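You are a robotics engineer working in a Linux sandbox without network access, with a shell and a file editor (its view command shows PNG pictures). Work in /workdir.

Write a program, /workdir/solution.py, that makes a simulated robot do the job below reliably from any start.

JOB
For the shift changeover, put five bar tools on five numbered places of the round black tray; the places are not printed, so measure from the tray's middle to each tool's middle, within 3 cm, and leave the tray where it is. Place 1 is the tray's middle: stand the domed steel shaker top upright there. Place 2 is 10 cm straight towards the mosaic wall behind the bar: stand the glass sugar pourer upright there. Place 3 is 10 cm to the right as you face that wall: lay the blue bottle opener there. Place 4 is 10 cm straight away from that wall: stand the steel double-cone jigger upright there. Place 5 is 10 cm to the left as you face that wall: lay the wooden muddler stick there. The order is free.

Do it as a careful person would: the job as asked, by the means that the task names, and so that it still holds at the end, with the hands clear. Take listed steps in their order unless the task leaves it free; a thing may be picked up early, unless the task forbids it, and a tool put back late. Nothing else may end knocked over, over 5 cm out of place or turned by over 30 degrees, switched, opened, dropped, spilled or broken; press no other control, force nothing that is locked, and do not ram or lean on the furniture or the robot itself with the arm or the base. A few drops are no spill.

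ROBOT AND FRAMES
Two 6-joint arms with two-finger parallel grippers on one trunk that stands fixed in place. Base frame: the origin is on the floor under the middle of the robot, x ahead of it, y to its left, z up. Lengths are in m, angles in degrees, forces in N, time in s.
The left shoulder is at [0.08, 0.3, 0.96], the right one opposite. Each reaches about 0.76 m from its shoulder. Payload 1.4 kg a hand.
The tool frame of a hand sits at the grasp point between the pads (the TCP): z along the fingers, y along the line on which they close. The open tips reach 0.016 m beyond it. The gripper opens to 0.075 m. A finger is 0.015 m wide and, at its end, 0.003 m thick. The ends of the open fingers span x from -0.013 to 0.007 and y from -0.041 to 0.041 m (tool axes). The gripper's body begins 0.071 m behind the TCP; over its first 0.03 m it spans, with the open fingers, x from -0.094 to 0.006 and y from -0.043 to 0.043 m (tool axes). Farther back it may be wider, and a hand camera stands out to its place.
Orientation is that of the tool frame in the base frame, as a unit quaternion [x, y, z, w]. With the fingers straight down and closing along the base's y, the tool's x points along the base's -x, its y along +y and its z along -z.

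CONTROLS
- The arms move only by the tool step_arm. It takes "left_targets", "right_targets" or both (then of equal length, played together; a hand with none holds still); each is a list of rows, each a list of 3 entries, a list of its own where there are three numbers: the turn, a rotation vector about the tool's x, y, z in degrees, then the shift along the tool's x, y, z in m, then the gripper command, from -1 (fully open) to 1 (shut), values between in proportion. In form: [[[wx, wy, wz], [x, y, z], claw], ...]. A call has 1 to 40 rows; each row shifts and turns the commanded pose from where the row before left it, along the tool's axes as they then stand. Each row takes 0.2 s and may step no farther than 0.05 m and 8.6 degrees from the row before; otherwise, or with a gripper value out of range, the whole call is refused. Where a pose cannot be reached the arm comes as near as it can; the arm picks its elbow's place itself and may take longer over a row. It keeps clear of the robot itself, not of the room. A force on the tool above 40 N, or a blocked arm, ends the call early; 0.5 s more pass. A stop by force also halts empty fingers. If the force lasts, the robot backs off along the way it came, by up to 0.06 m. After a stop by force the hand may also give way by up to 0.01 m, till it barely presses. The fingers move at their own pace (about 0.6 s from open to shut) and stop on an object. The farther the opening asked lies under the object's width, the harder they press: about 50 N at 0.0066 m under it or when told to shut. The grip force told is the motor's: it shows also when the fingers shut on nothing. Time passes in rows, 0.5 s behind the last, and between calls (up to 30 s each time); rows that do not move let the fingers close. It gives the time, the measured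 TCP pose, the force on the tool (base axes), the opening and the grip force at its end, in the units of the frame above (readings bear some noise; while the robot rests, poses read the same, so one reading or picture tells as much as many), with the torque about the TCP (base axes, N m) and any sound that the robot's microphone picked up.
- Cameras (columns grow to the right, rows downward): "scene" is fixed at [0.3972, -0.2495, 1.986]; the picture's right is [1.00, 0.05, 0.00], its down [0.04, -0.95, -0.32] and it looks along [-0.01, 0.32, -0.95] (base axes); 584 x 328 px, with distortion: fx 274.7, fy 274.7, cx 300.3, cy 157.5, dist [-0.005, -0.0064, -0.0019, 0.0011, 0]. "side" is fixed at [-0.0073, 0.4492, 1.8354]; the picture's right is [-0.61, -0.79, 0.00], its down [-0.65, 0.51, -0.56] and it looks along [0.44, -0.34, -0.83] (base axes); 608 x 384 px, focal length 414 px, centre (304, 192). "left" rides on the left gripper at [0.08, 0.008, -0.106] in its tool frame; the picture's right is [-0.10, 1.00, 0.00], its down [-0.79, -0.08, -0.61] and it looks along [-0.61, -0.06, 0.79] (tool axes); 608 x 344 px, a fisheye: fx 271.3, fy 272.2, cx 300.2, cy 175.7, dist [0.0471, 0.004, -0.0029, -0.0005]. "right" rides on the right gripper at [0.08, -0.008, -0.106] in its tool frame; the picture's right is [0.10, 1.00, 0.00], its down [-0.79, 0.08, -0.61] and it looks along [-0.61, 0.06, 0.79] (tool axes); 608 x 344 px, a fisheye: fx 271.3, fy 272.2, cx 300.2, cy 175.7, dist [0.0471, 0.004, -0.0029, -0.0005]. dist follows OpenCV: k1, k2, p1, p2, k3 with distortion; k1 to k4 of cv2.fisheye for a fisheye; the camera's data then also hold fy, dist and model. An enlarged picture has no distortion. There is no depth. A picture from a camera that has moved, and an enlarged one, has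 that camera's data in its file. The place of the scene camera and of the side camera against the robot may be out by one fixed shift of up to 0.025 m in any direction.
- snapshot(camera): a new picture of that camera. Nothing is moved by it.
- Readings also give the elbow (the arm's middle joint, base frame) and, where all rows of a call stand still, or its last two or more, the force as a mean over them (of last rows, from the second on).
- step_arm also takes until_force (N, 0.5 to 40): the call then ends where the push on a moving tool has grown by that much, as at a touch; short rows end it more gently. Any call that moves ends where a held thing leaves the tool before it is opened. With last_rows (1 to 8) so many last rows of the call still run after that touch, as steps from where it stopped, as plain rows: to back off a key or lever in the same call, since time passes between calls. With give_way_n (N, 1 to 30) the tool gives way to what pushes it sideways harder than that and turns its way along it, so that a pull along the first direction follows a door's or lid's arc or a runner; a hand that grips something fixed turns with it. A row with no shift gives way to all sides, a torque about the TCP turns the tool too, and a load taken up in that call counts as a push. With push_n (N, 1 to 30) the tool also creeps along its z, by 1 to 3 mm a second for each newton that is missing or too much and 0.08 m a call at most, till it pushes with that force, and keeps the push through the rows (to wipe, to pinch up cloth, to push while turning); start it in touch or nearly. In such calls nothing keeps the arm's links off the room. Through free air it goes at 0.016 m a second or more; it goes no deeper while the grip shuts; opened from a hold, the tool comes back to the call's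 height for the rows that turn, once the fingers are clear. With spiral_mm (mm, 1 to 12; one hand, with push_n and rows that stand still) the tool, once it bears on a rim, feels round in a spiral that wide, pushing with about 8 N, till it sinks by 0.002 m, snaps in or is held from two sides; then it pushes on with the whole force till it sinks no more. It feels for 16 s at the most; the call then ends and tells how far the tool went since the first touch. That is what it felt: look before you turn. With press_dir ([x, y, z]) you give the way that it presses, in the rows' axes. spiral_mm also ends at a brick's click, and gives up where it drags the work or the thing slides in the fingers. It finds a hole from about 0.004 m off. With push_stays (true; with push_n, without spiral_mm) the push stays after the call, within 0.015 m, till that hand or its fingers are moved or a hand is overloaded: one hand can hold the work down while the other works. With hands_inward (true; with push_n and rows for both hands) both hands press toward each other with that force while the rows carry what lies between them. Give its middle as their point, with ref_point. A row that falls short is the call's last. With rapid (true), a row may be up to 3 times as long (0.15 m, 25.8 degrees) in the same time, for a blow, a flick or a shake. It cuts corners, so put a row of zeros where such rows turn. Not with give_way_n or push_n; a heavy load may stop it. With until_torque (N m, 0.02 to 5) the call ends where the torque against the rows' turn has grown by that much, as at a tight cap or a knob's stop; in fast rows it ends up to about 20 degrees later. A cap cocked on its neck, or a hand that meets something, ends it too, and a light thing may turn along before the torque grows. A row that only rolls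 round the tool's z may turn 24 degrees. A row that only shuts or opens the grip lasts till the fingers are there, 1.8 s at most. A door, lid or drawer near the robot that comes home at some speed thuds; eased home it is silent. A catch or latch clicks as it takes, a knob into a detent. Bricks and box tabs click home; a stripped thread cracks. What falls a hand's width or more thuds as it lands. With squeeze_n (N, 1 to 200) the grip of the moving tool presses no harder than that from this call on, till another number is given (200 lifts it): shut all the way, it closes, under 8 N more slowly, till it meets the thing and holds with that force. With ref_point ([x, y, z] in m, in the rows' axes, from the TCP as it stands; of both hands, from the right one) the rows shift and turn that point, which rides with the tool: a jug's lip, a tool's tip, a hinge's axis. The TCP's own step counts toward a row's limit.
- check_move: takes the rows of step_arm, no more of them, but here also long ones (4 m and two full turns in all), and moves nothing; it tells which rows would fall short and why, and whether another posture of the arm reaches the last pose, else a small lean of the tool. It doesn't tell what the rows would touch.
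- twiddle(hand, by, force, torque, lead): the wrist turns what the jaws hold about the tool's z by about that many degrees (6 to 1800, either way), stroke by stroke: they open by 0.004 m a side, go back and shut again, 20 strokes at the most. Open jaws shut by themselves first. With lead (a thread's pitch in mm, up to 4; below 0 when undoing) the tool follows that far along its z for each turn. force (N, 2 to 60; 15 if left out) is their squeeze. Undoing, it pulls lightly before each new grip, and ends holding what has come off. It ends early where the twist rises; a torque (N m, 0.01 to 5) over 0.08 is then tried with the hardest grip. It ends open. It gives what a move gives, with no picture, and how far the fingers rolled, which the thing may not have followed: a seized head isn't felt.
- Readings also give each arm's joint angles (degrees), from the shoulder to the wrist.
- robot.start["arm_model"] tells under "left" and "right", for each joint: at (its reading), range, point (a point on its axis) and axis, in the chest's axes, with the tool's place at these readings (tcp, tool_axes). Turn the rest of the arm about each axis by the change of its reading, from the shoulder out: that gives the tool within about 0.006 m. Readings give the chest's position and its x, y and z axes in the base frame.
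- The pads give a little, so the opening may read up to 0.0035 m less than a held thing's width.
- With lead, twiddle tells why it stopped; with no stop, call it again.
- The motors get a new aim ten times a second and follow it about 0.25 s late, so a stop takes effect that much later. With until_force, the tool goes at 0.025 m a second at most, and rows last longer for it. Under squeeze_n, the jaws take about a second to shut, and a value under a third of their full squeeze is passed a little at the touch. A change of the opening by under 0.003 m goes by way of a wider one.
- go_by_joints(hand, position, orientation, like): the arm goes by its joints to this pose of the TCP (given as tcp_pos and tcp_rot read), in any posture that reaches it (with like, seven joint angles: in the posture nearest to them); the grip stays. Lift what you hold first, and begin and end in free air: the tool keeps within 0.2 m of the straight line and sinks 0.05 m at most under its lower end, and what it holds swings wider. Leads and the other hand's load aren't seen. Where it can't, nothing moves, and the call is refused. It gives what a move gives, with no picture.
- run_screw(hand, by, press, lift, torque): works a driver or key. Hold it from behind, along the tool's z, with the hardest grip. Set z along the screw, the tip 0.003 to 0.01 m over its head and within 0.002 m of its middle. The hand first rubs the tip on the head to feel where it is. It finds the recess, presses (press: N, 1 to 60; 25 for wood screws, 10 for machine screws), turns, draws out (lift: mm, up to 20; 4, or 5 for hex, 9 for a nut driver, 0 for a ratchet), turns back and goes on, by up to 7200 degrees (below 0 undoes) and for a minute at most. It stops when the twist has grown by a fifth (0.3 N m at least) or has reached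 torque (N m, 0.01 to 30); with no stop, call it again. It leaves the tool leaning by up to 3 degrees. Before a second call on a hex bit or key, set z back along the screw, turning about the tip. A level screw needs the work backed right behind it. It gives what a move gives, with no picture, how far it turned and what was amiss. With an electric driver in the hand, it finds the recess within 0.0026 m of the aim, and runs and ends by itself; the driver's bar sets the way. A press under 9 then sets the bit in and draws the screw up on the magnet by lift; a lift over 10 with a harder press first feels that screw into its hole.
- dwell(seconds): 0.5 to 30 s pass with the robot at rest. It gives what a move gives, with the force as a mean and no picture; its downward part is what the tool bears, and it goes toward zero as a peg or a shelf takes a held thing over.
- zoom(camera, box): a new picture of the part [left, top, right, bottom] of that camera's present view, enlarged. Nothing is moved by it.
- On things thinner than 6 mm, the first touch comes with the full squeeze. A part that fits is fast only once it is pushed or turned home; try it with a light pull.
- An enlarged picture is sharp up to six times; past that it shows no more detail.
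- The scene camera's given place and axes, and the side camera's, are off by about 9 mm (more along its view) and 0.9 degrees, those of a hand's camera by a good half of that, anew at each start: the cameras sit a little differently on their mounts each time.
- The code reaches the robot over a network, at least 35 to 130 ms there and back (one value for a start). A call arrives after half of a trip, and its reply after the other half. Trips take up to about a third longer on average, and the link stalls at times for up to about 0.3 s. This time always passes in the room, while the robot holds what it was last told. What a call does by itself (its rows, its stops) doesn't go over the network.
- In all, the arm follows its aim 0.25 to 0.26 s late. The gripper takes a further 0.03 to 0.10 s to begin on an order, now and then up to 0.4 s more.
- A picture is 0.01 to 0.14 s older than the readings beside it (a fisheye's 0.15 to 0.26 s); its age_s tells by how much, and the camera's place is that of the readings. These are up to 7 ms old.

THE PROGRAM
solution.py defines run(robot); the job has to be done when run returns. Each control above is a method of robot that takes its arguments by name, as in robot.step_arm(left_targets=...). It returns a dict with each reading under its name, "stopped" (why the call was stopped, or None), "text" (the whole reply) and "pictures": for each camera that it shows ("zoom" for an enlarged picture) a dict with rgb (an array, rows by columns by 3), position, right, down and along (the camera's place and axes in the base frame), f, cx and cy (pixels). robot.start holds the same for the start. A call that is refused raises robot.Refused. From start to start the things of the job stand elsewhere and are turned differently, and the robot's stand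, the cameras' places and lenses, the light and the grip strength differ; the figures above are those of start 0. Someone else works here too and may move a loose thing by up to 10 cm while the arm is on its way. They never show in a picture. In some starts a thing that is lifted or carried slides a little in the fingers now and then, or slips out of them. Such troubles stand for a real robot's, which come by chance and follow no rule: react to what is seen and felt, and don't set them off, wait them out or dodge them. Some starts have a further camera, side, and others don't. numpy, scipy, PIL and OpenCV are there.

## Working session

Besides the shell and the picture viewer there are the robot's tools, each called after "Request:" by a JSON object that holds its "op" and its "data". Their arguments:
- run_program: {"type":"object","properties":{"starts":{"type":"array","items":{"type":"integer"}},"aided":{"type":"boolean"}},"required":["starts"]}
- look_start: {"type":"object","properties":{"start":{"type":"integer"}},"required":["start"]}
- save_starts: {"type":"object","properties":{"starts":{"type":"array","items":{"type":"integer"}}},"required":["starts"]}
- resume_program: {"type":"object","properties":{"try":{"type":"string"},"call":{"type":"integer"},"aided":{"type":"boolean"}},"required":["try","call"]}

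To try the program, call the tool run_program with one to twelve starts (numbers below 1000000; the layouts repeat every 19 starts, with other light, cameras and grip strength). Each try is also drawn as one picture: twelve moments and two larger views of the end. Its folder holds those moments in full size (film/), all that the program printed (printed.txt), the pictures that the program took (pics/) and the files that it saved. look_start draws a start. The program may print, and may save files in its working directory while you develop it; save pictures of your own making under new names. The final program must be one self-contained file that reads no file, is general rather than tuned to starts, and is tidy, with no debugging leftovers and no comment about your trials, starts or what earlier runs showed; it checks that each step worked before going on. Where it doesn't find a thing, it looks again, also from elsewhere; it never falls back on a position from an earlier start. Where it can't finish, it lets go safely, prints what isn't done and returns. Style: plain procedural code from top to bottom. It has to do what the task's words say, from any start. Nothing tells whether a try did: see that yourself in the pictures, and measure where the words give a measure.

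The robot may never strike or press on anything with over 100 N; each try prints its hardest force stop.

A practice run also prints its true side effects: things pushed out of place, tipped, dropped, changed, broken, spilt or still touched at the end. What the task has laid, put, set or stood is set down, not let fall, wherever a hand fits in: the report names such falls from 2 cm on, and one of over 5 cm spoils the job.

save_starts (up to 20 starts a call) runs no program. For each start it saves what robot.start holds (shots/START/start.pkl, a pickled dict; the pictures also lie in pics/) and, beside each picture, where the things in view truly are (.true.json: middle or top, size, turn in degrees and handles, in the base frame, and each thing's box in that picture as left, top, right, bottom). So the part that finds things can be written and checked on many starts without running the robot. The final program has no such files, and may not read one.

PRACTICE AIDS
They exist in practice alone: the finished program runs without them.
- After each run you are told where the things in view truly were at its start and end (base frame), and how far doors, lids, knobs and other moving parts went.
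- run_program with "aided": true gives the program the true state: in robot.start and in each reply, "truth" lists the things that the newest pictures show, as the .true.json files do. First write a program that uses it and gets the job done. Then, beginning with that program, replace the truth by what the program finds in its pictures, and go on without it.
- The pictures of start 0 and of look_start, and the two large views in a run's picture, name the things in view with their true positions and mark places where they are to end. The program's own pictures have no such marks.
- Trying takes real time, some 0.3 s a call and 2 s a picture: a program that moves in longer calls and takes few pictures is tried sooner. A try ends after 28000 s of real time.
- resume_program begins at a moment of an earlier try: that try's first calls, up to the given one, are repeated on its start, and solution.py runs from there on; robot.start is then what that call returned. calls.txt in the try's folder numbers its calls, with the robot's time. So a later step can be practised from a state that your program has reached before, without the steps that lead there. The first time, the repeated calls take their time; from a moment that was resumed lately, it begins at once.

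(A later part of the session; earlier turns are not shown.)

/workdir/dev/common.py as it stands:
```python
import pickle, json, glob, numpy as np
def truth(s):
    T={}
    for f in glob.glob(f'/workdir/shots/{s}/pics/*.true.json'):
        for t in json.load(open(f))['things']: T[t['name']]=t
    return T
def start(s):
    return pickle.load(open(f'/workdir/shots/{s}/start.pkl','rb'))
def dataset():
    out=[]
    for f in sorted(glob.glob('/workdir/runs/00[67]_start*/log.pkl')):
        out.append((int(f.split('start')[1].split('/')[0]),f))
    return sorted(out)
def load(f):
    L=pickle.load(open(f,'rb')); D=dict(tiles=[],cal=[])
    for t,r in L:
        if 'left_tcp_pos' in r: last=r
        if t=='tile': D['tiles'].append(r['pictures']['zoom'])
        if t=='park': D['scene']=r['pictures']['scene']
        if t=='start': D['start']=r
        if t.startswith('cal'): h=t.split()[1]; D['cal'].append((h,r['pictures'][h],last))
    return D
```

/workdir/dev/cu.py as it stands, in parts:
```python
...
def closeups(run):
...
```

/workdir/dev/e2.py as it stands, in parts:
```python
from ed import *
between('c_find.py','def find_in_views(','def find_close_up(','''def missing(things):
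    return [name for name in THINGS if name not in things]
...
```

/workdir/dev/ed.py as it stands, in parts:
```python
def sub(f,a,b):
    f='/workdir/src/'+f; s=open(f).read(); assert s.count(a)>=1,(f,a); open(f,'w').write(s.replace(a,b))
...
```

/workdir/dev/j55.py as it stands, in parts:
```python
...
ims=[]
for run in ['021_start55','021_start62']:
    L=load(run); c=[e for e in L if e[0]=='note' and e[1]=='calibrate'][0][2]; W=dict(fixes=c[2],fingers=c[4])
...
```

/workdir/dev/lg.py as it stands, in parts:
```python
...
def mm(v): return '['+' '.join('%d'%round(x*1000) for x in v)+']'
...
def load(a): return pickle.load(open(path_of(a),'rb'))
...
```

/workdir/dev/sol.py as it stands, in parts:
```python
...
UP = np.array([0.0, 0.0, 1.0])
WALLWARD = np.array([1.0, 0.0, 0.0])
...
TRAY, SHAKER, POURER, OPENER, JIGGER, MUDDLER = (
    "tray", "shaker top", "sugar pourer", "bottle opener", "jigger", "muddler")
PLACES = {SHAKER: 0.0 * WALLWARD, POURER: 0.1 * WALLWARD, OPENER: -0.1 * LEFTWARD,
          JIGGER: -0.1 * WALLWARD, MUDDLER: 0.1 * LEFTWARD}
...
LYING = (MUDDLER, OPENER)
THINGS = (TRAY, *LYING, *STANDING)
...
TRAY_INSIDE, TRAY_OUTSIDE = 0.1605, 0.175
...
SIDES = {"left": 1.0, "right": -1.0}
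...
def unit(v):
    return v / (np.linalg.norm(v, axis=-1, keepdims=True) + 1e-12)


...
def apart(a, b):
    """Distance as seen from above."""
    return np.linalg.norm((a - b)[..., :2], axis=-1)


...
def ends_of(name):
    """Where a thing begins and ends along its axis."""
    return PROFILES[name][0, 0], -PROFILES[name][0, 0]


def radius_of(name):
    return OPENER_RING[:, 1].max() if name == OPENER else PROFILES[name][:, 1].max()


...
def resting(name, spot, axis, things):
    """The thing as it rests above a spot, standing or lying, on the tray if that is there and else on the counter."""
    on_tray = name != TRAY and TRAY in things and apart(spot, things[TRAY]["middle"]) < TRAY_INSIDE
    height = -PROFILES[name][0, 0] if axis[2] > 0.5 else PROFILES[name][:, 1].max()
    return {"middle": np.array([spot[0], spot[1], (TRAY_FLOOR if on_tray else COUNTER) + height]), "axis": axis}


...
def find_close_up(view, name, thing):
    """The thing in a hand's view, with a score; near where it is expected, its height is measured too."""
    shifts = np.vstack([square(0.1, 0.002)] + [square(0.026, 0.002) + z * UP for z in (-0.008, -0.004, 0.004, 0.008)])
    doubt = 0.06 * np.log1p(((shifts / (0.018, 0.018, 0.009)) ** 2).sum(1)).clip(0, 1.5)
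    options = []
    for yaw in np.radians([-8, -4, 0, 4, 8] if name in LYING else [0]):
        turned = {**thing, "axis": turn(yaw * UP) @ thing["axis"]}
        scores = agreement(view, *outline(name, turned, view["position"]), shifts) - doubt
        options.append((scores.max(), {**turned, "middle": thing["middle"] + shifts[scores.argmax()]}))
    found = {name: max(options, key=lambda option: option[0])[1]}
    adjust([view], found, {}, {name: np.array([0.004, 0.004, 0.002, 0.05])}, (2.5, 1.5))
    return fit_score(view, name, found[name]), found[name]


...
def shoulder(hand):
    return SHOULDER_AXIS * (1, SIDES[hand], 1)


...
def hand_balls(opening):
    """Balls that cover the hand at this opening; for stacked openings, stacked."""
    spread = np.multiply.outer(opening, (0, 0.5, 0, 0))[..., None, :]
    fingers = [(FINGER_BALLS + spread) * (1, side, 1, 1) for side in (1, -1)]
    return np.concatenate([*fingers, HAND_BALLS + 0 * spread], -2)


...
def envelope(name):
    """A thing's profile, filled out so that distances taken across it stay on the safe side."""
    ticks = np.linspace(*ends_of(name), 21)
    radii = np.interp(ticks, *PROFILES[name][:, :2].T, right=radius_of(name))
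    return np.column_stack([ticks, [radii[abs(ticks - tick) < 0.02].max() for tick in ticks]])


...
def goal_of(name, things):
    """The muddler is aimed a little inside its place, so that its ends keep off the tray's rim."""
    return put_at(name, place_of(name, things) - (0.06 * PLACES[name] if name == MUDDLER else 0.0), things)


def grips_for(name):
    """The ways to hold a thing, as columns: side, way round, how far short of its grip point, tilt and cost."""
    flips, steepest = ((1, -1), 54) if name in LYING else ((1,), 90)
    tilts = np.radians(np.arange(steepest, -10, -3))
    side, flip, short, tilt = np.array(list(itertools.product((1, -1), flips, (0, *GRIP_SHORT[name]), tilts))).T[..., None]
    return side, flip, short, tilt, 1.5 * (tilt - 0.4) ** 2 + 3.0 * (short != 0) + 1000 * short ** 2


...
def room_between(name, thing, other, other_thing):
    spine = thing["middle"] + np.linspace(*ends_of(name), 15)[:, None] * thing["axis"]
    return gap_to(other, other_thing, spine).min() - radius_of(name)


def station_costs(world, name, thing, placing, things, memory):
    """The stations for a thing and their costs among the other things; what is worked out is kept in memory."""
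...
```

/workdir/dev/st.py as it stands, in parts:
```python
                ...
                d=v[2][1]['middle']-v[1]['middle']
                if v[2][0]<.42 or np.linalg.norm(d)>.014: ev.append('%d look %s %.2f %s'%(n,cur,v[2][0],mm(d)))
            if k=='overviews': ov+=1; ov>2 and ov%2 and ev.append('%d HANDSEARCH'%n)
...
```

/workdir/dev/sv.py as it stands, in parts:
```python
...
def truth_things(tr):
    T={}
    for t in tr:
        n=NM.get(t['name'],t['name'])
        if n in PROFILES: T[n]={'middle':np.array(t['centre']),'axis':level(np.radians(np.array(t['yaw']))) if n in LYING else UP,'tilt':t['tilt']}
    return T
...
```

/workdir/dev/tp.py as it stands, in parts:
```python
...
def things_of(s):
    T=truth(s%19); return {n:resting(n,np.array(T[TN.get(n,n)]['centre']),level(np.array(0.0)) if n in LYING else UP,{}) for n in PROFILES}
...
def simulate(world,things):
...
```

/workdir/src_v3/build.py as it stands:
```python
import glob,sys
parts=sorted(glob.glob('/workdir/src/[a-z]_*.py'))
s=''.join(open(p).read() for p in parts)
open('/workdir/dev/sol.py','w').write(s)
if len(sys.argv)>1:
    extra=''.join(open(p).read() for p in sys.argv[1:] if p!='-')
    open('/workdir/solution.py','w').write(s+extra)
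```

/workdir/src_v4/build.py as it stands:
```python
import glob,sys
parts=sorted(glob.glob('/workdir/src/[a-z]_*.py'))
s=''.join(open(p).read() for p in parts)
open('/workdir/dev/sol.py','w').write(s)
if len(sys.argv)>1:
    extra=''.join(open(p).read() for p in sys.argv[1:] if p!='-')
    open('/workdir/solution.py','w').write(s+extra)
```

```bash
cd /workdir/dev; python st.py 024 | cut -c1-600; python lg.py 024_start91 | grep -E "MOVE|LOOK|FAIL|claw 1" | cut -c1-160;  python lg.py 024_start93 | grep -E "MOVE|LOOK|FAIL|claw 1" | cut -c1-160
```

```text
024_start77 moves 6 worst  4 mudd TILT muddler 93 HANDSEARCH
024_start83 moves 7 worst 11 mudd TILT muddler 93 HANDSEARCH | 157 look shak 0.53 [-7 -91 0] | 175 HANDSEARCH
024_start87 moves 6 worst  9 mudd 70 HANDSEARCH | 157 look bott 0.39 [7 4 -4]
024_start88 moves 6 worst  8 suga 63 look suga 0.51 [16 11 3] | 139 HANDSEARCH
024_start89 moves 7 worst 14 bott 115 HANDSEARCH
024_start90 moves 6 worst  9 suga TILT muddler 66 HANDSEARCH
024_start91 moves 8 worst  5 mudd TILT bottle opener TILT muddler 70 HANDSEARCH | 157 look shak 0.53 [26 47 2] | 175 HANDSEARCH | 226 bott: row 13 (right hand): the held thing left the tool;  | 226 bott carry FAILED | 247 HANDSEARCH
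024_start92 moves 6 worst 12 mudd 70 HANDSEARCH
024_start93 moves 8 worst  8 shak TILT bottle opener TILT muddler 67 HANDSEARCH | 205 bott: row 11 (right hand): the held thing left the tool;  | 205 bott carry FAILED | 225 HANDSEARCH
024_start94 moves 7 worst  9 suga TILT muddler 92 HANDSEARCH | 132 look shak 0.52 [64 30 -1] | 149 HANDSEARCH
38 MOVE muddler left tilt 33 cost 3.1 [579 310 920] [584 182 924] 2s
40 LOOK muddler 0.89 shift [6 -2 -3] yaw -0
86 MOVE sugar pourer left tilt 69 cost 1.3 [532 -173 1020] [684 88 1024] 3s
88 LOOK sugar pourer 0.58 shift [-1 -7 6] yaw 0
109 MOVE jigger left tilt 36 cost 0.2 [492 548 972] [484 88 976] 2s
111 LOOK jigger 0.56 shift [2 1 0] yaw 0
132 MOVE muddler left tilt 36 cost 2.5 [554 533 920] [584 182 924] 1s
134 LOOK muddler 0.89 shift [-1 0 1] yaw 14
155 MOVE shaker top left tilt 48 cost 1.3 [419 -194 973] [584 88 978] 1s
157 LOOK shaker top 0.53 shift [26 47 2] yaw 0
157 look_closely FAILED
191 MOVE shaker top left tilt 42 cost 2.4 [444 -141 974] [584 88 978] 0s
193 LOOK shaker top 0.46 shift [-4 -3 4] yaw 0
217 MOVE bottle opener right tilt 39 cost 1.6 [537 -411 920] [558 -12 924] 0s
219 LOOK bottle opener 0.53 shift [5 3 -4] yaw -1
226 carry FAILED
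263 MOVE bottle opener right tilt 36 cost 3.6 [576 -286 920] [558 -12 924] 0s
265 LOOK bottle opener 0.69 shift [7 1 -7] yaw -9
36 MOVE muddler left tilt 30 cost 0.5 [479 367 920] [484 216 924] 2s
38 LOOK muddler 0.81 shift [-3 0 0] yaw -0
82 MOVE jigger left tilt 39 cost 0.3 [503 589 972] [384 121 976] 3s
84 LOOK jigger 0.64 shift [2 2 1] yaw 0
104 MOVE muddler left tilt 15 cost 1.3 [459 547 920] [485 215 924] 2s
106 LOOK muddler 0.97 shift [-2 1 1] yaw 11
127 MOVE sugar pourer right tilt 72 cost 1.4 [676 -183 1019] [585 121 1024] 1s
129 LOOK sugar pourer 0.53 shift [5 4 0] yaw 0
150 MOVE shaker top left tilt 39 cost 0.3 [421 -111 974] [485 121 978] 1s
152 LOOK shaker top 0.52 shift [-4 -2 4] yaw 0
172 MOVE shaker top left tilt 36 cost 0.4 [500 102 978] [485 121 978] 1s
174 LOOK shaker top 0.49 shift [-4 -2 0] yaw 0
197 MOVE bottle opener right tilt 33 cost 1.5 [520 -188 920] [459 21 924] 0s
199 LOOK bottle opener 0.57 shift [5 3 -4] yaw -1
205 carry FAILED
240 MOVE bottle opener right tilt 39 cost 3.4 [505 -142 920] [459 21 924] 0s
242 LOOK bottle opener 0.58 shift [3 4 -1] yaw -0
```

```bash
cd /workdir/dev; python lg.py 024_start93 150 172 | cut -c1-220; python lg.py 024_start88 60 76 | cut -c1-220; python cu.py 024_start88:63 024_start91:134
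```

```text
150 SURVEY tray [485 121] mudd [487 217] bott [546 -187] suga [586 118] shak [421 -111] jigg [386 121] 3s
150 MOVE shaker top left tilt 39 cost 0.3 [421 -111 974] [485 121 978] 1s
151  t343 l aim [400 -86 1035] err [2 3 2] rot 1.1 trim [0. 0. 0. 0. 0. 0.] dq [ 0.3 -1.   1.4 -1.2  0.4 -0.3] F [-3 5 -4] w 74.7 
152 LOOK shaker top 0.52 shift [-4 -2 4] yaw 0
153  t347 l aim [401 -93 1026] err [-3 0 1] rot 1.0 trim [-0.3  1.  -1.4  1.2 -0.4  0.3] dq [ 0.2 -0.7  0.5  0.2 -0.  -0.1] F [-2 4 -2] w 74.7 
154  t349 l aim [410 -104 999] err [-1 -2 5] rot 0.8 trim [-0.2  0.7 -0.5 -0.2  0.   0.1] dq [ 0.  -1.   0.3  0.1 -0.3  0.1] F [-2 3 1] w 74.7 
155  t351 l aim [417 -113 977] err [0 -1 -2] rot 0.2 trim [-0.   1.  -0.3 -0.1  0.3 -0.1] dq [-0.1 -0.6 -0.1  0.2 -0.3  0.1] F [0 2 1] w 74.7 
156 left claw 1.00 w 0.0446 grip 54.7 F [2 -1 1]
157  t354 l aim [417 -113 977] err [1 -1 -3] rot 0.2 trim [0. 0. 0. 0. 0. 0.] dq [-0.1  0.8 -0.3  0.3  0.2 -0. ] F [4 -3 1] w 44.6 
158  t358 l aim [485 121 998] err [4 -11 13] rot 3.0 trim [0. 0. 0. 0. 0. 0.] dq [-0.6 -0.1 -1.  -0.7 -0.9 -0.7] F [4 -3 5] w 44.3 
159  t361 l aim [485 121 974] err [14 -13 31] rot 7.1 trim [0.6 0.5 1.1 1.2 0.9 0.7] dq [-1.  -1.8 -2.4 -4.5 -2.1 -1.1] F [2 -4 8] w 44.3 
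160  t363 l aim [485 121 966] err [15 -15 40] rot 8.1 trim [0. 0. 0. 0. 0. 0.] dq [-0.4 -2.3 -2.  -3.6 -1.4 -0.3] F [1 -1 9] w 44.3 
161  t366 l aim [500 107 1005] err [0 -1 2] rot 0.5 trim [0. 0. 0. 0. 0. 0.] dq [-0.1 -0.1 -0.1 -0.2 -0.2  0.3] F [-2 1 0] w 44.3 
162 left claw -1.00 w 0.0751 grip 0.0 F [-3 1 -0]
163  t369 l aim [466 127 1063] err [1 -2 -9] rot 1.2 trim [0. 0. 0. 0. 0. 0.] dq [-0.4  0.9  0.4 -0.3  0.5 -0.6] F [0 -1 -3] w 75.1 
164  t377 l aim [91 597 1119] err [1 -2 -1] rot 0.2 trim [0. 0. 0. 0. 0. 0.] dq [-0.1 -0.5  0.7 -0.2 -0.1  0.1] F [0 0 -0] w 75.1 
172 SURVEY tray [485 121] mudd [487 217] bott [546 -187] suga [585 118] shak [500 102] jigg [386 121] 3s
172 MOVE shaker top left tilt 36 cost 0.4 [500 102 978] [485 121 978] 1s
61 SURVEY tray [562 81] mudd [563 174] bott [547 -358] suga [667 -280] shak [502 -207] jigg [652 526] 3s
61 MOVE sugar pourer right tilt 78 cost 1.8 [667 -280 1019] [662 81 1024] 1s
62  t164 r aim [608 -290 1056] err [-3 -2 -1] rot 0.8 trim [0. 0. 0. 0. 0. 0.] dq [-0.2 -0.5  0.3  0.8 -0.1  0.4] F [-1 -0 0] w 75.2 
63 LOOK sugar pourer 0.51 shift [16 11 3] yaw 0
64  t168 r aim [636 -277 1052] err [0 1 2] rot 1.0 trim [ 0.2  0.5 -0.3 -0.8  0.1 -0.4] dq [-0.2 -0.7  0.8 -0.4  0.2  0. ] F [-2 -1 0] w 75.2 
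65  t170 r aim [661 -273 1036] err [-1 0 -2] rot 0.7 trim [ 0.2  0.7 -0.8  0.4 -0.2 -0. ] dq [-0.2 -0.7  0.5  0.5  0.2 -0.2] F [-9 -1 -2] w 75.2 
66  t172 r aim [682 -269 1023] err [-1 1 0] rot 0.5 trim [ 0.2  0.7 -0.5 -0.5 -0.2  0.2] dq [-0.1 -0.8  0.3  1.2  0.3 -0.6] F [-6 -0 -0] w 75.2 
67 right claw 1.00 w 0.0511 grip 53.5 F [-5 -0 0]
68  t176 r aim [682 -269 1023] err [1 -1 4] rot 0.6 trim [0. 0. 0. 0. 0. 0.] dq [ 0.   1.3  0.4  3.  -0.5  0.1] F [2 -0 -2] w 51.1 
69  t181 r aim [662 81 1044] err [-2 -3 13] rot 1.1 trim [0. 0. 0. 0. 0. 0.] dq [-0.2  1.1  2.4  4.4  0.2 -0.1] F [-9 -6 -6] w 50.7 
70  t183 r aim [662 81 1021] err [4 2 19] rot 2.7 trim [ 0.2  1.7 -1.2  0.6 -0.2 -0. ] dq [-0.2  1.3  0.2  3.7  0.3 -0.2] F [8 5 2] w 50.7 
71  t187 r aim [662 81 1012] err [4 1 25] rot 3.6 trim [0. 0. 0. 0. 0. 0.] dq [-0.1 -0.5 -1.6 -1.5  0.1 -0. ] F [7 4 3] w 50.7 
72  t189 r aim [666 82 1037] err [0 -1 1] rot 0.0 trim [0. 0. 0. 0. 0. 0.] dq [-0.  -0.1  0.1  0.1  0.  -0. ] F [-5 -3 -0] w 50.7 
73 right claw -1.00 w 0.0746 grip 0.1 F [2 1 0]
74  t192 r aim [613 51 1071] err [3 -1 -8] rot 1.0 trim [0. 0. 0. 0. 0. 0.] dq [-0.3  0.9 -0.5  0.6  0.3 -0.1] F [6 3 2] w 74.6 
75  t202 r aim [80 -600 1124] err [1 1 0] rot 0.4 trim [0. 0. 0. 0. 0. 0.] dq [ 0.2 -0.6  0.7 -0.5  0.   0.2] F [1 3 -4] w 74.6 
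```

View /workdir/v/a.png

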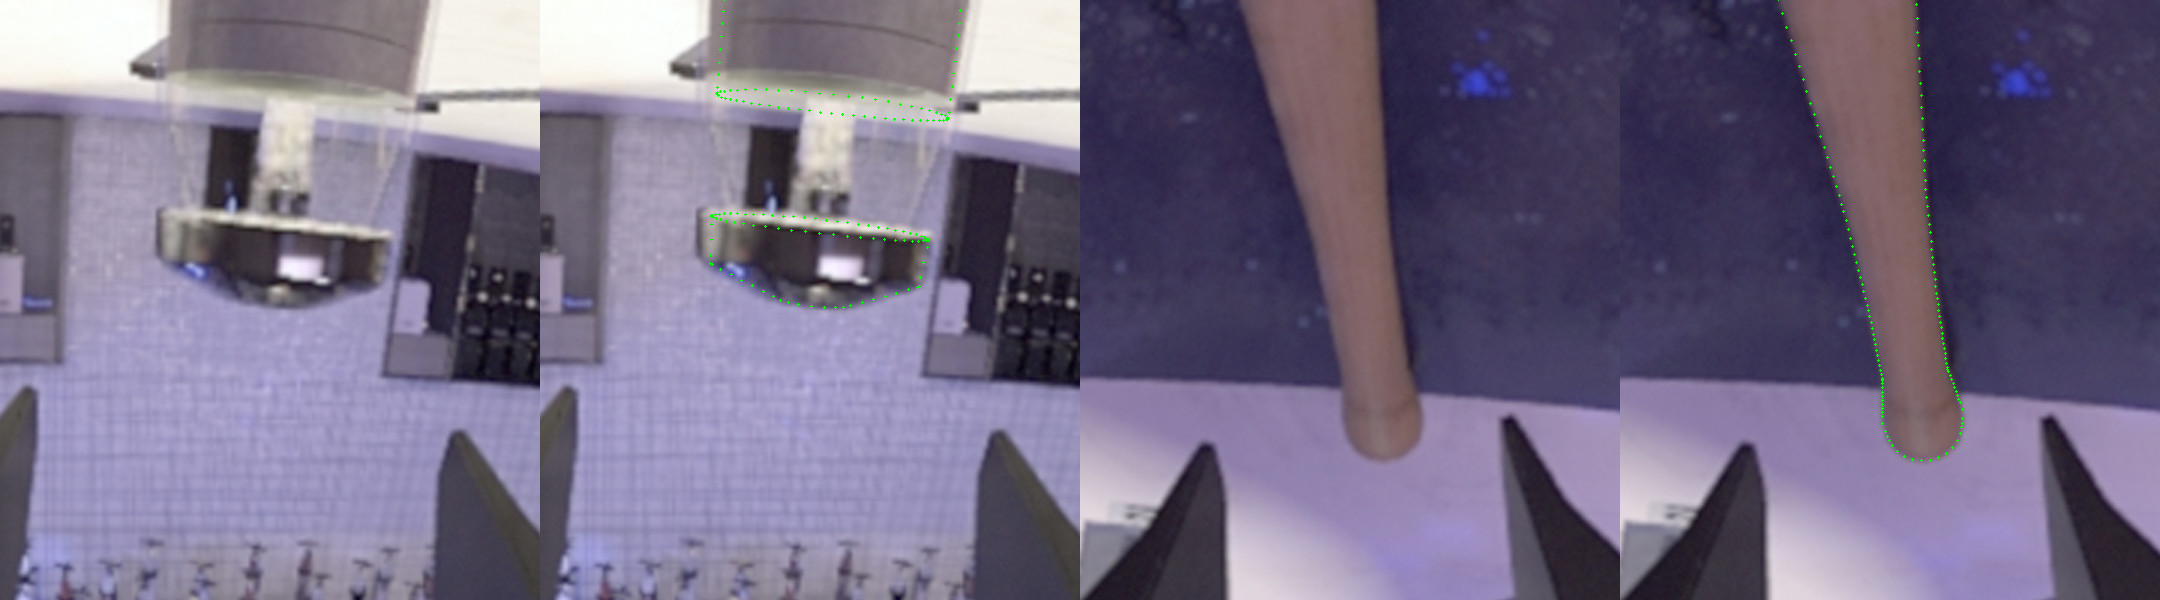

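```bash
cd /workdir/dev; cat > gp.py <<'EOF'
from lg import *
from sv import truth_things
run,lo,hi=sys.argv[1],int(sys.argv[2]),int(sys.argv[3])
L=load(run); n=0; T={}
for e in L:
    if e[0]=='call':
        n+=1; T.update(truth_things(e[3].get('truth') or []))
        if 't' in e[3]: last=e[3]
    if e[0]=='note' and e[1]=='next_move' and e[2][0]: M=e[2][0]
    if e[0]=='note' and e[1]=='follow' and lo<=n<=hi:
        h,aim,pose=e[2][:3]; B=hand_balls(last[h+'_gripper_width']); c=pose[0]+B[:,:3]@pose[1].T; out=[]
        for nm in PLACES:
            t=T[nm]; off=c-t['middle']-(.004,0,0); al=off@t['axis']; asd=np.sqrt((off**2).sum(1)-al**2)
            g=np.hypot(np.maximum(asd-np.interp(al,*envelope(nm).T),0),np.maximum(abs(al)-ends_of(nm)[1],0))-B[:,3]
            if g.min()<.04: out.append('%s %d@%s'%(nm[:4],1000*g.min(),mm(B[g.argmin()])))
        print(n,mm(pose[0]),*out,'| truth',M['name'],mm(T[M['name']]['middle']),T[M['name']]['tilt'],'jig',mm(T[JIGGER]['middle']),T[JIGGER]['tilt'],last[h+'_joint angles'],last[h+'_elbow'])
EOF
python gp.py 024_start93 157 163; ls ../runs/024_start93/film
```

```text
157 [418 -114 974] shak -5@[1 26 -12 6] | truth shaker top [419 -112 946] 0 jig [385 122 948] 0 [49.6, 35.9, 0.0, 64.1, 39.7, 89.9, 1.3] [0.1749, 0.1674, 1.1742]
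158 [489 111 1011] shak -4@[2 -24 12 4] | truth shaker top [489 104 955] 9 jig [385 122 948] 0 [22.3, 13.9, 0.0, 88.8, 34.1, 83.9, -4.2] [0.1395, 0.2682, 1.2143]
159 [499 108 1006] shak -3@[2 -24 12 4] suga 30@[-5 24 10 4] jigg 32@[84 -8 -118 17] | truth shaker top [497 104 952] 3 jig [385 122 948] 0 [22.1, 13.1, 0.0, 93.2, 26.5, 83.5, -4.5] [0.134, 0.2695, 1.2144]
160 [500 107 1005] shak -2@[2 -24 12 4] suga 29@[-5 24 10 4] jigg 29@[84 -8 -118 17] | truth shaker top [498 104 952] 3 jig [385 122 948] 0 [22.1, 12.7, 0.0, 94.4, 24.7, 83.4, -4.6] [0.1344, 0.2689, 1.2183]
161 [500 106 1007] shak -2@[2 -24 12 4] suga 28@[-5 24 10 4] jigg 29@[84 -8 -118 17] | truth shaker top [498 104 952] 3 jig [385 122 948] 0 [22.2, 12.5, 0.0, 94.4, 24.4, 83.3, -4.8] [0.1286, 0.2723, 1.2182]
163 [467 125 1055] | truth shaker top [498 103 950] 0 jig [385 122 948] 0 [21.4, 5.6, 0.0, 90.8, 36.4, 83.1, -4.7] [0.0999, 0.2839, 1.2228]
00_0s.png
01_52s.png
02_81s.png
03_115s.png
04_137s.png
05_176s.png
06_231s.png
07_279s.png
08_330s.png
09_390s.png
10_492s.png
11_552s.png
```

```bash
cd /workdir/dev; cat > ls.py <<'EOF'
from lg import *
D={n:[] for n in PLACES}
for f in sorted(glob.glob('/workdir/runs/0[123]*/log.pkl')):
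    run=f.split('/')[3]
    if run<'020': continue
    L=load(run); n=0
    for e in L:
        if e[0]=='call': n+=1
        if e[0]=='note' and e[1]=='next_move' and e[2][0]: M=e[2][0]
        if e[0]=='note' and e[1]=='find_close_up':
            nm,ex,(s,seen)=e[2]; d=seen['middle']-ex['middle']; fw=unit(M['pick'][1][:,2]*(1,1,0))
            if np.linalg.norm(d)<.035: D[nm].append((1000*d@fw,1000*d@np.cross(UP,fw),1000*d[2],s,run,n))
for nm in D:
    A=np.array([d[:4] for d in D[nm]]); print(nm,len(A),'mean',A.mean(0).round(2),'sd',A.std(0).round(2))
    for d in D[nm]:
        if np.linalg.norm(d[:3])>11: print('    ',np.round(d[:4],2),d[4:])
EOF
python ls.py; cat mkc.py fp.py | head -70
```

```text
shaker top 54 mean [ 0.1 -0.4  1.   0.5] sd [2.9 2.6 2.3 0. ]
     [12.2 -3.6  4.1  0.5] ('022_start72', 120)
sugar pourer 52 mean [1.4 1.3 1.2 0.6] sd [3.8 3.5 2.4 0.1]
     [17.2  8.   3.5  0.5] ('024_start88', 63)
bottle opener 58 mean [ 3.   2.6 -3.4  0.6] sd [4.4 1.6 2.2 0.1]
     [12.2  4.5 -8.   0.7] ('020_start50', 97)
     [-15.7   0.4  -0.6   0.6] ('020_start51', 76)
     [ 8.2  2.1 -8.1  0.7] ('023_start79', 206)
     [-12.5   3.9  -3.8   0.6] ('023_start84', 143)
jigger 53 mean [1.3 0.7 0.7 0.6] sd [3.3 1.9 1.2 0.1]
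     [12.7 -2.1  0.8  0.6] ('024_start89', 154)
muddler 59 mean [ 0.1 -0.1 -0.1  0.9] sd [3.5 1.3 1.5 0.1]
from cu import *
import os
runs=sorted(os.path.basename(os.path.dirname(f)) for f in glob.glob('/workdir/runs/01[78]_*/log.pkl'))
C=[]
for r in runs:
    for c in closeups(r):
        c['view']={k:(v.astype(np.float16) if k in('edges','sharp') else v) for k,v in c['view'].items() if k not in('texture','colour')}
        C.append(c)
pickle.dump(C,open('closeups.pkl','wb')); print(len(C))
from cu import *
import sol
def loadC(name=None):
    C=[c for c in pickle.load(open('closeups.pkl','rb')) if name in(None,c['name'])]
    for c in C:
        for k in('edges','sharp'): c['view'][k]=c['view'][k].astype(np.float32)
    return C
def tight(c,t,k=2,w=130,h=170):
    v=c['view']; u=project(v,t['middle']+(0.02*UP if c['name'] in STANDING else 0)); x=int(np.clip(u[0]-w/2,0,608-w)); y=int(np.clip(u[1]-h/2,0,344-h))
    return overlay(v,[(c['name'],t,(0,255,0))],k)[k*y:k*(y+h),k*x:k*(x+w)]
if __name__=='__main__':
    name=[n for n in PLACES if n.startswith(sys.argv[1])][0]
    ims=[]
    for c in loadC(name):
        s,t=find_close_up(c['view'],name,c['expected']); print(c['run'],c['n'],'%.2f'%s,mm(t['middle']-c['expected']['middle']),'was %.2f'%c['score'],mm(c['seen']['middle']-c['expected']['middle']),'dist',mm(c['view']['position']-t['middle']))
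        ims.append(tight(c,t))
    grid(ims,6,'../v/a.png')
```

```bash
cd /workdir/dev; cat > fo.py <<'EOF'
from cu import *
import sol,inspect
src=inspect.getsource(sol.find_close_up)
cases={'022_start72':[120],'024_start88':[63],'020_start50':[97],'020_start51':[76],'023_start79':[206],'023_start84':[143],'024_start89':[154],'021_start62':[87,123],'024_start83':[157],'024_start91':[157],'024_start94':[132],'023_start76':[63,240],'022_start68':[109]}
V={}
for k,(a,b) in {'now':('x','x'),'t10':('(0.018, 0.018, 0.009)) ** 2).sum(1)).clip(0, 1.5)','(0.01, 0.01, 0.006)) ** 2).sum(1)).clip(0, 2)'),'t7':('(0.018, 0.018, 0.009)) ** 2).sum(1)).clip(0, 1.5)','(0.007, 0.007, 0.005)) ** 2).sum(1)).clip(0, 2)')}.items():
    g=dict(vars(sol)); exec(src.replace(a,b),g); V[k]=g['find_close_up']
for run,ns in cases.items():
    for c in closeups(run):
        if c['n'] in ns:
            print(run,c['n'],c['name'][:4],*['%s %.2f %s'%(k,r[0],mm(r[1]['middle']-c['expected']['middle'])) for k,f in V.items() for r in [f(c['view'],c['name'],c['expected'])]],flush=True)
EOF
python fo.py
```

```text
022_start72 120 shak now 0.45 [5 -12 4] t10 0.45 [5 -12 4] t7 0.39 [-2 -5 7]
024_start88 63 suga now 0.51 [16 11 3] t10 0.50 [14 9 3] t7 0.50 [17 11 4]
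020_start50 97 bott now 0.68 [12 5 -8] t10 0.68 [8 4 -5] t7 0.67 [6 4 -5]
020_start51 76 bott now 0.58 [-16 0 -1] t10 0.56 [4 2 -3] t7 0.56 [4 2 -3]
023_start79 206 bott now 0.65 [8 2 -8] t10 0.63 [4 2 -5] t7 0.63 [4 2 -5]
023_start84 143 bott now 0.62 [-13 3 -4] t10 0.62 [-13 3 -4] t7 0.57 [3 4 -4]
024_start89 154 jigg now 0.61 [13 0 1] t10 0.61 [13 0 1] t7 0.60 [2 -1 3]
021_start62 87 shak now 0.56 [-88 -43 1] t10 0.56 [-88 -43 1] t7 0.56 [-88 -43 1]
021_start62 123 shak now 0.35 [2 2 0] t10 0.35 [1 1 0] t7 0.35 [1 1 0]
024_start83 157 shak now 0.53 [-7 -91 0] t10 0.53 [-7 -91 0] t7 0.53 [-7 -91 0]
024_start91 157 shak now 0.53 [26 47 2] t10 0.53 [26 47 2] t7 0.53 [26 47 2]
024_start94 132 shak now 0.52 [64 30 -1] t10 0.52 [64 30 -1] t7 0.52 [64 30 -1]
023_start76 63 shak now 0.52 [-25 -65 0] t10 0.52 [-25 -65 0] t7 0.52 [-25 -65 0]
023_start76 240 shak now 0.33 [-2 -1 -1] t10 0.33 [-2 -1 -1] t7 0.33 [-2 -1 -1]
022_start68 109 bott now 0.37 [1 4 0] t10 0.37 [1 4 0] t7 0.37 [1 4 0]
```

```bash
cd /workdir/dev; python - <<'EOF'
from ed import *
sub('c_find.py','(0.018, 0.018, 0.009)) ** 2).sum(1)).clip(0, 1.5)','(0.008, 0.008, 0.005)) ** 2).sum(1)).clip(0, 2)')
EOF
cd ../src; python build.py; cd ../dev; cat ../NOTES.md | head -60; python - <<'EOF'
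from tp import *
A=np.array([[things_of(s)[n]['middle'][:2] for n in THINGS] for s in range(19)])
np.set_printoptions(linewidth=200,precision=3,suppress=True)
print(THINGS)
for s in range(19): m=A[s].mean(0); print(s,m,(A[s]-m).ravel())
M=A.mean(1); print(M.mean(0),M.std(0)); Rr=A-M[:,None]; print(Rr.mean(0).ravel()); print(Rr.std(0).ravel())
EOF
```

```text
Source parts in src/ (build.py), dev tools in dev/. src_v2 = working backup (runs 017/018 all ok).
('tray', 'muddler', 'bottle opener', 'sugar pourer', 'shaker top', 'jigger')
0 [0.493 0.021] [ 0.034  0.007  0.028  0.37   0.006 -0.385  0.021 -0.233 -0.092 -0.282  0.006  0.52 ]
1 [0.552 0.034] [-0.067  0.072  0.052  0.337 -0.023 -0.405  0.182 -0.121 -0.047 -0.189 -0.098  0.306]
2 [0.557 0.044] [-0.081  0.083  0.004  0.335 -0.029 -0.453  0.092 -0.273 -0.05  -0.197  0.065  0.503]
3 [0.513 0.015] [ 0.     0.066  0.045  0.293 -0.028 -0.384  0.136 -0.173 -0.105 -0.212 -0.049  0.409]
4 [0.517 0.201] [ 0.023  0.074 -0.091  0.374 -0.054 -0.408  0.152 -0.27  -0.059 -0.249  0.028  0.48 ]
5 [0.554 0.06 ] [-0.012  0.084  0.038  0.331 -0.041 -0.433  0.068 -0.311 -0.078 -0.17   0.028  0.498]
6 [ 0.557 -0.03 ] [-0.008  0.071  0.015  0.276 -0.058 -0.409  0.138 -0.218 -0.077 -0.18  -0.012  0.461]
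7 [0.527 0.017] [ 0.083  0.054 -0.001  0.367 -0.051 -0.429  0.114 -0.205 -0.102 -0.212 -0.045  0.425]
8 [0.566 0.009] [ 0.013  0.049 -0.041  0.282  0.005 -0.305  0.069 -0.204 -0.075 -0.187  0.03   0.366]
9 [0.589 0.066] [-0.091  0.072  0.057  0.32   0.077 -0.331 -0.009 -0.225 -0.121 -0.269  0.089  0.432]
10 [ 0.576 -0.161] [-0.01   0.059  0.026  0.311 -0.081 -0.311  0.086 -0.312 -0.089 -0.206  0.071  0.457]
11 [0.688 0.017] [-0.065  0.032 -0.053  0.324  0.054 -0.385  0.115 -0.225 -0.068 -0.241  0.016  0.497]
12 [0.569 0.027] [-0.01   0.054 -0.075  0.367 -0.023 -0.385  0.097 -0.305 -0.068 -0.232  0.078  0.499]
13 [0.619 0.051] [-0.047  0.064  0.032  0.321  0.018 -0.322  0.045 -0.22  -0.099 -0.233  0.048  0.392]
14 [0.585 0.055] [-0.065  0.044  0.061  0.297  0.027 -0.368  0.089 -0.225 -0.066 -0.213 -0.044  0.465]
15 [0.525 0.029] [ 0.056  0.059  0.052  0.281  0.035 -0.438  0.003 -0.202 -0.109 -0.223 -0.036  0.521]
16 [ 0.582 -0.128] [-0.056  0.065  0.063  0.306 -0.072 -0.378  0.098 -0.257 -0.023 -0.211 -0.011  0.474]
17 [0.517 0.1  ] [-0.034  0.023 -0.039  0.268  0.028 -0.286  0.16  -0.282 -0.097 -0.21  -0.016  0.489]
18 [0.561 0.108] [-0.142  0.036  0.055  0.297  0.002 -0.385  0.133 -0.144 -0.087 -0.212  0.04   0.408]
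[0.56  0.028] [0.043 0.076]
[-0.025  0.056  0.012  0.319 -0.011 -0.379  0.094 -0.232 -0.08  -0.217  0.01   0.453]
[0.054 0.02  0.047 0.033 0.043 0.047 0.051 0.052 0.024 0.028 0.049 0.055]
```

```bash
cd /workdir/dev; cat > syn.py <<'EOF'
from tp import *
Ls=[things_of(s) for s in range(19)]
A=np.array([[T[n]['middle'][:2] for n in THINGS] for T in Ls]); M=A.mean(1); Rr=A-M[:,None]
def gaps(T):
    tr=min(apart(T[n]['middle']+np.linspace(*ends_of(n),15)[:,None]*T[n]['axis'],T[TRAY]['middle']).min()-radius_of(n)-TRAY_OUTSIDE for n in PLACES)
    return tr,min(room_between(a,T[a],b,T[b]) for a in PLACES for b in PLACES if a!=b)
def far(T): return max(min(apart(T[n]['middle'],shoulder(h)) for h in SIDES) for n in PLACES), min(apart(T[TRAY]['middle']+.1*WALLWARD,shoulder(h)) for h in SIDES)
def layout(k):
    rng=np.random.default_rng(k)
    while True:
        m=M[rng.integers(19)]+rng.normal(0,(.02,.035)); P=m+Rr.mean(0)+Rr.std(0)*1.9*rng.uniform(-1,1,(6,2))
        T={n:resting(n,np.r_[p,0],WALLWARD if n in LYING else UP,{}) for n,p in zip(THINGS,P)}
        g=gaps(T)
        if g[0]>.01 and g[1]>.015: return T
if __name__=='__main__':
    if sys.argv[1]=='real':
        for T in Ls: print(np.round([*gaps(T),*far(T)],3))
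    else:
      for k in range(int(sys.argv[1]),int(sys.argv[2]),2):
        T=layout(k); world=dict(fixes={h:np.zeros(6) for h in SIDES},random=np.random.default_rng(0),misses={n:[] for n in PLACES})
        ok,out=simulate(world,T); c=[float(o.split(' c')[1].split()[0]) for o in out if ' c' in o]
        print(k,'ok' if ok else 'FAIL',len(c),'max %.0f'%max(c+[0]),np.round(far(T),3),' | '.join(out) if not ok or max(c)>25 or len(c)>6 else '',flush=True)
EOF
python syn.py real; (timeout 560 python syn.py 0 130 > o0 2>&1 &); timeout 560 python syn.py 1 130 > o1 2>&1; cat o0 o1 | awk '{print $2,$3}' | sort | uniq -c; cat o0 o1 | grep '|' | cut -c1-330
```

```text
[0.031 0.045 0.501 0.629]
[0.04  0.021 0.707 0.56 ]
[0.063 0.085 0.614 0.544]
[0.038 0.081 0.606 0.595]
[0.111 0.072 0.651 0.581]
[0.045 0.074 0.582 0.603]
[0.016 0.142 0.637 0.643]
[0.052 0.023 0.592 0.689]
[0.035 0.047 0.585 0.665]
[0.063 0.044 0.649 0.562]
[0.06  0.043 0.626 0.638]
[0.056 0.091 0.749 0.709]
[0.076 0.04  0.629 0.638]
[0.068 0.036 0.624 0.639]
[0.04  0.079 0.628 0.595]
[0.033 0.038 0.517 0.656]
[0.053 0.053 0.626 0.614]
[0.024 0.008 0.628 0.552]
[0.037 0.076 0.687 0.485]
      2 FAIL 12
      3 FAIL 4
      2 FAIL 5
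    105 ok 5
      9 ok 6
      2 ok 7
82 FAIL 12 max 1034 [0.674 0.769] bott r s0 o52 t36 y0>0 c1033.5 ASIDE[-0.09 -0.4 ] | bott r s0 o52 t39 y0>0 c1033.5 ASIDE[-0.09 -0.4 ] | bott r s0 o52 t39 y0>0 c1033.5 ASIDE[-0.09 -0.4 ] | bott r s0 o52 t39 y0>0 c1033.5 ASIDE[-0.09 -0.4 ] | bott r s0 o52 t39 y0>0 c1033.5 ASIDE[-0.09 -0.4 ] | bott r s0 o52 t39 y0>0 c1033.5 ASIDE
84 ok 7 max 23 [0.73  0.735] mudd l s25 o52 t39 y0>0 c6.2 | suga r s0 o75 t84 y30>20 c22.6 ASIDE[-0.09  0.  ] | suga l s0 o75 t84 y-10>-10 c2.8 | shak l s0 o75 t57 y-40>-10 c1.0 | bott r s0 o52 t39 y0>0 c14.4 ASIDE[-0.09 -0.25] | bott l s25 o56 t48 y-15>0 c11.8 | jigg l s0 o70 t66 y20>-20 c2.0
110 ok 7 max 42 [0.727 0.734] shak r s0 o75 t60 y10>40 c42.4 ASIDE[-0.09  0.  ] | suga r s0 o75 t81 y10>20 c36.3 ASIDE[-0.09 -0.25] | suga l s0 o75 t87 y-40>-30 c4.1 | shak l s0 o75 t57 y-20>-20 c0.8 | bott r s0 o52 t51 y0>8 c10.6 | mudd l s75 o52 t48 y0>8 c16.0 | jigg l s0 o70 t66 y20>-20 c2.7
114 FAIL 4 max 9 [0.775 0.679] mudd r s25 o56 t45 y15>-8 c9.4 | shak r s0 o75 t45 y-10>10 c0.4 | bott r s0 o52 t33 y0>0 c1.4 | jigg l s0 o70 t63 y0>-40 c1.1 | FAIL {'sugar pourer'}
15 FAIL 4 max 10 [0.77  0.609] mudd l s25 o52 t45 y0>-8 c9.6 | shak r s0 o75 t57 y10>40 c0.8 | bott r s0 o52 t39 y0>0 c1.9 | jigg l s0 o70 t51 y20>-20 c0.6 | FAIL {'sugar pourer'}
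19 FAIL 5 max 1025 [0.843 0.672] mudd l s75 o52 t45 y0>0 c1025.1 ASIDE[-0.02  0.25] | mudd l s0 o52 t33 y0>0 c0.6 | shak r s0 o75 t57 y10>40 c1.0 | bott r s0 o52 t45 y0>8 c4.3 | jigg l s6 o70 t69 y20>-30 c8.3 | FAIL {'sugar pourer'}
47 FAIL 5 max 1081 [0.776 0.733] mudd l s75 o52 t54 y0>0 c1081.1 ASIDE[0.   0.09] | shak r s0 o75 t57 y10>40 c1011.4 ASIDE[-0.09  0.  ] | shak l s0 o75 t57 y-20>-20 c0.8 | bott r s0 o52 t51 y0>8 c9.3 | jigg l s0 o70 t48 y20>-20 c0.5 | FAIL {'sugar pourer'}
61 FAIL 12 max 14 [0.628 0.681] suga l s0 o75 t72 y-60>-10 c1.6 | bott r s0 o52 t30 y0>0 c14.2 ASIDE[-0.09 -0.4 ] | bott r s0 o52 t33 y0>0 c14.2 ASIDE[-0.09 -0.4 ] | bott r s0 o52 t33 y0>0 c14.2 ASIDE[-0.09 -0.4 ] | bott r s0 o52 t33 y0>0 c14.2 ASIDE[-0.09 -0.4 ] | bott r s0 o52 t33 y0>0 c14.2 ASIDE[-0.09 -0.4 ] | bott r s0 o52 
115 FAIL 4 max 11 [0.67  0.784] mudd l s25 o52 t48 y0>-8 c10.7 | shak r s0 o75 t69 y10>30 c7.6 | bott r s0 o52 t48 y0>8 c6.4 | jigg l s0 o70 t51 y10>-30 c0.5 | FAIL {'sugar pourer'}
```

```bash
cd /workdir/dev; cat > s61.py <<'EOF'
from syn import *
for k in map(int,sys.argv[1:]):
    T=layout(k); world=dict(fixes={h:np.zeros(6) for h in SIDES},random=np.random.default_rng(0),misses={n:[] for n in PLACES})
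    print(k,{n[:4]:(1000*T[n]['middle'][:2]).round().tolist() for n in T})
    for n in PLACES:
        side=grips_for(n)[0][:,0]; Tt={TRAY:T[TRAY],n:T[n]}
        a=station_costs(world,n,T[n],False,Tt,{})[1].min(1); b=station_costs(world,n,goal_of(n,T),True,Tt,{})[1].min(1)
        print('  ',n,'pick l/r %.1f %.1f'%(a[side>0].min(),a[side<0].min()),'place %.1f %.1f'%(b[side>0].min(),b[side<0].min()),'both %.1f'%(a+b).min())
    print(*simulate(world,T)[1][:8],sep='\n')
EOF
python s61.py 61 82 115
```

```text
61 {'tray': [626.0, 160.0], 'mudd': [614.0, 432.0], 'bott': [480.0, -228.0], 'suga': [577.0, -115.0], 'shak': [463.0, -80.0], 'jigg': [655.0, 500.0]}
   shaker top pick l/r 0.2 0.1 place 0.3 14.2 both 0.5
   sugar pourer pick l/r 0.6 0.2 place 0.8 inf both 1.4
   bottle opener pick l/r 12.0 0.2 place 2.0 7.8 both 12.5
   jigger pick l/r 0.4 inf place 0.1 0.5 both 0.7
   muddler pick l/r 0.3 inf place 0.5 inf both 0.9
suga l s0 o75 t72 y-60>-10 c1.6
bott r s0 o52 t30 y0>0 c14.2 ASIDE[-0.09 -0.4 ]
bott r s0 o52 t33 y0>0 c14.2 ASIDE[-0.09 -0.4 ]
bott r s0 o52 t33 y0>0 c14.2 ASIDE[-0.09 -0.4 ]
bott r s0 o52 t33 y0>0 c14.2 ASIDE[-0.09 -0.4 ]
bott r s0 o52 t33 y0>0 c14.2 ASIDE[-0.09 -0.4 ]
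bott r s0 o52 t33 y0>0 c14.2 ASIDE[-0.09 -0.4 ]
bott r s0 o52 t33 y0>0 c14.2 ASIDE[-0.09 -0.4 ]
82 {'tray': [712.0, 140.0], 'mudd': [730.0, 375.0], 'bott': [596.0, -209.0], 'suga': [664.0, -138.0], 'shak': [547.0, -88.0], 'jigg': [570.0, 460.0]}
   shaker top pick l/r 0.4 0.2 place 1.7 inf both 2.1
   sugar pourer pick l/r 3.0 0.5 place inf inf both inf
   bottle opener pick l/r inf 0.3 place 8.1 inf both inf
   jigger pick l/r 0.2 inf place 0.2 2.2 both 0.4
   muddler pick l/r 4.8 inf place 6.3 inf both 12.9
bott r s0 o52 t36 y0>0 c1033.5 ASIDE[-0.09 -0.4 ]
bott r s0 o52 t39 y0>0 c1033.5 ASIDE[-0.09 -0.4 ]
bott r s0 o52 t39 y0>0 c1033.5 ASIDE[-0.09 -0.4 ]
bott r s0 o52 t39 y0>0 c1033.5 ASIDE[-0.09 -0.4 ]
bott r s0 o52 t39 y0>0 c1033.5 ASIDE[-0.09 -0.4 ]
bott r s0 o52 t39 y0>0 c1033.5 ASIDE[-0.09 -0.4 ]
bott r s0 o52 t39 y0>0 c1033.5 ASIDE[-0.09 -0.4 ]
bott r s0 o52 t39 y0>0 c1033.5 ASIDE[-0.09 -0.4 ]
115 {'tray': [689.0, 10.0], 'mudd': [592.0, 326.0], 'bott': [623.0, -437.0], 'suga': [730.0, -308.0], 'shak': [540.0, -230.0], 'jigg': [589.0, 430.0]}
   shaker top pick l/r 4.5 0.1 place 4.2 5.5 both 7.6
   sugar pourer pick l/r inf 0.7 place inf inf both inf
   bottle opener pick l/r inf 0.3 place inf 4.2 both 6.3
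   jigger pick l/r 0.2 inf place 0.3 0.3 both 0.5
   muddler pick l/r 0.3 inf place 6.8 inf both 10.7
mudd l s25 o52 t48 y0>-8 c10.7
shak r s0 o75 t69 y10>30 c7.6
bott r s0 o52 t48 y0>8 c6.4
jigg l s0 o70 t51 y10>-30 c0.5
FAIL {'sugar pourer'}
```

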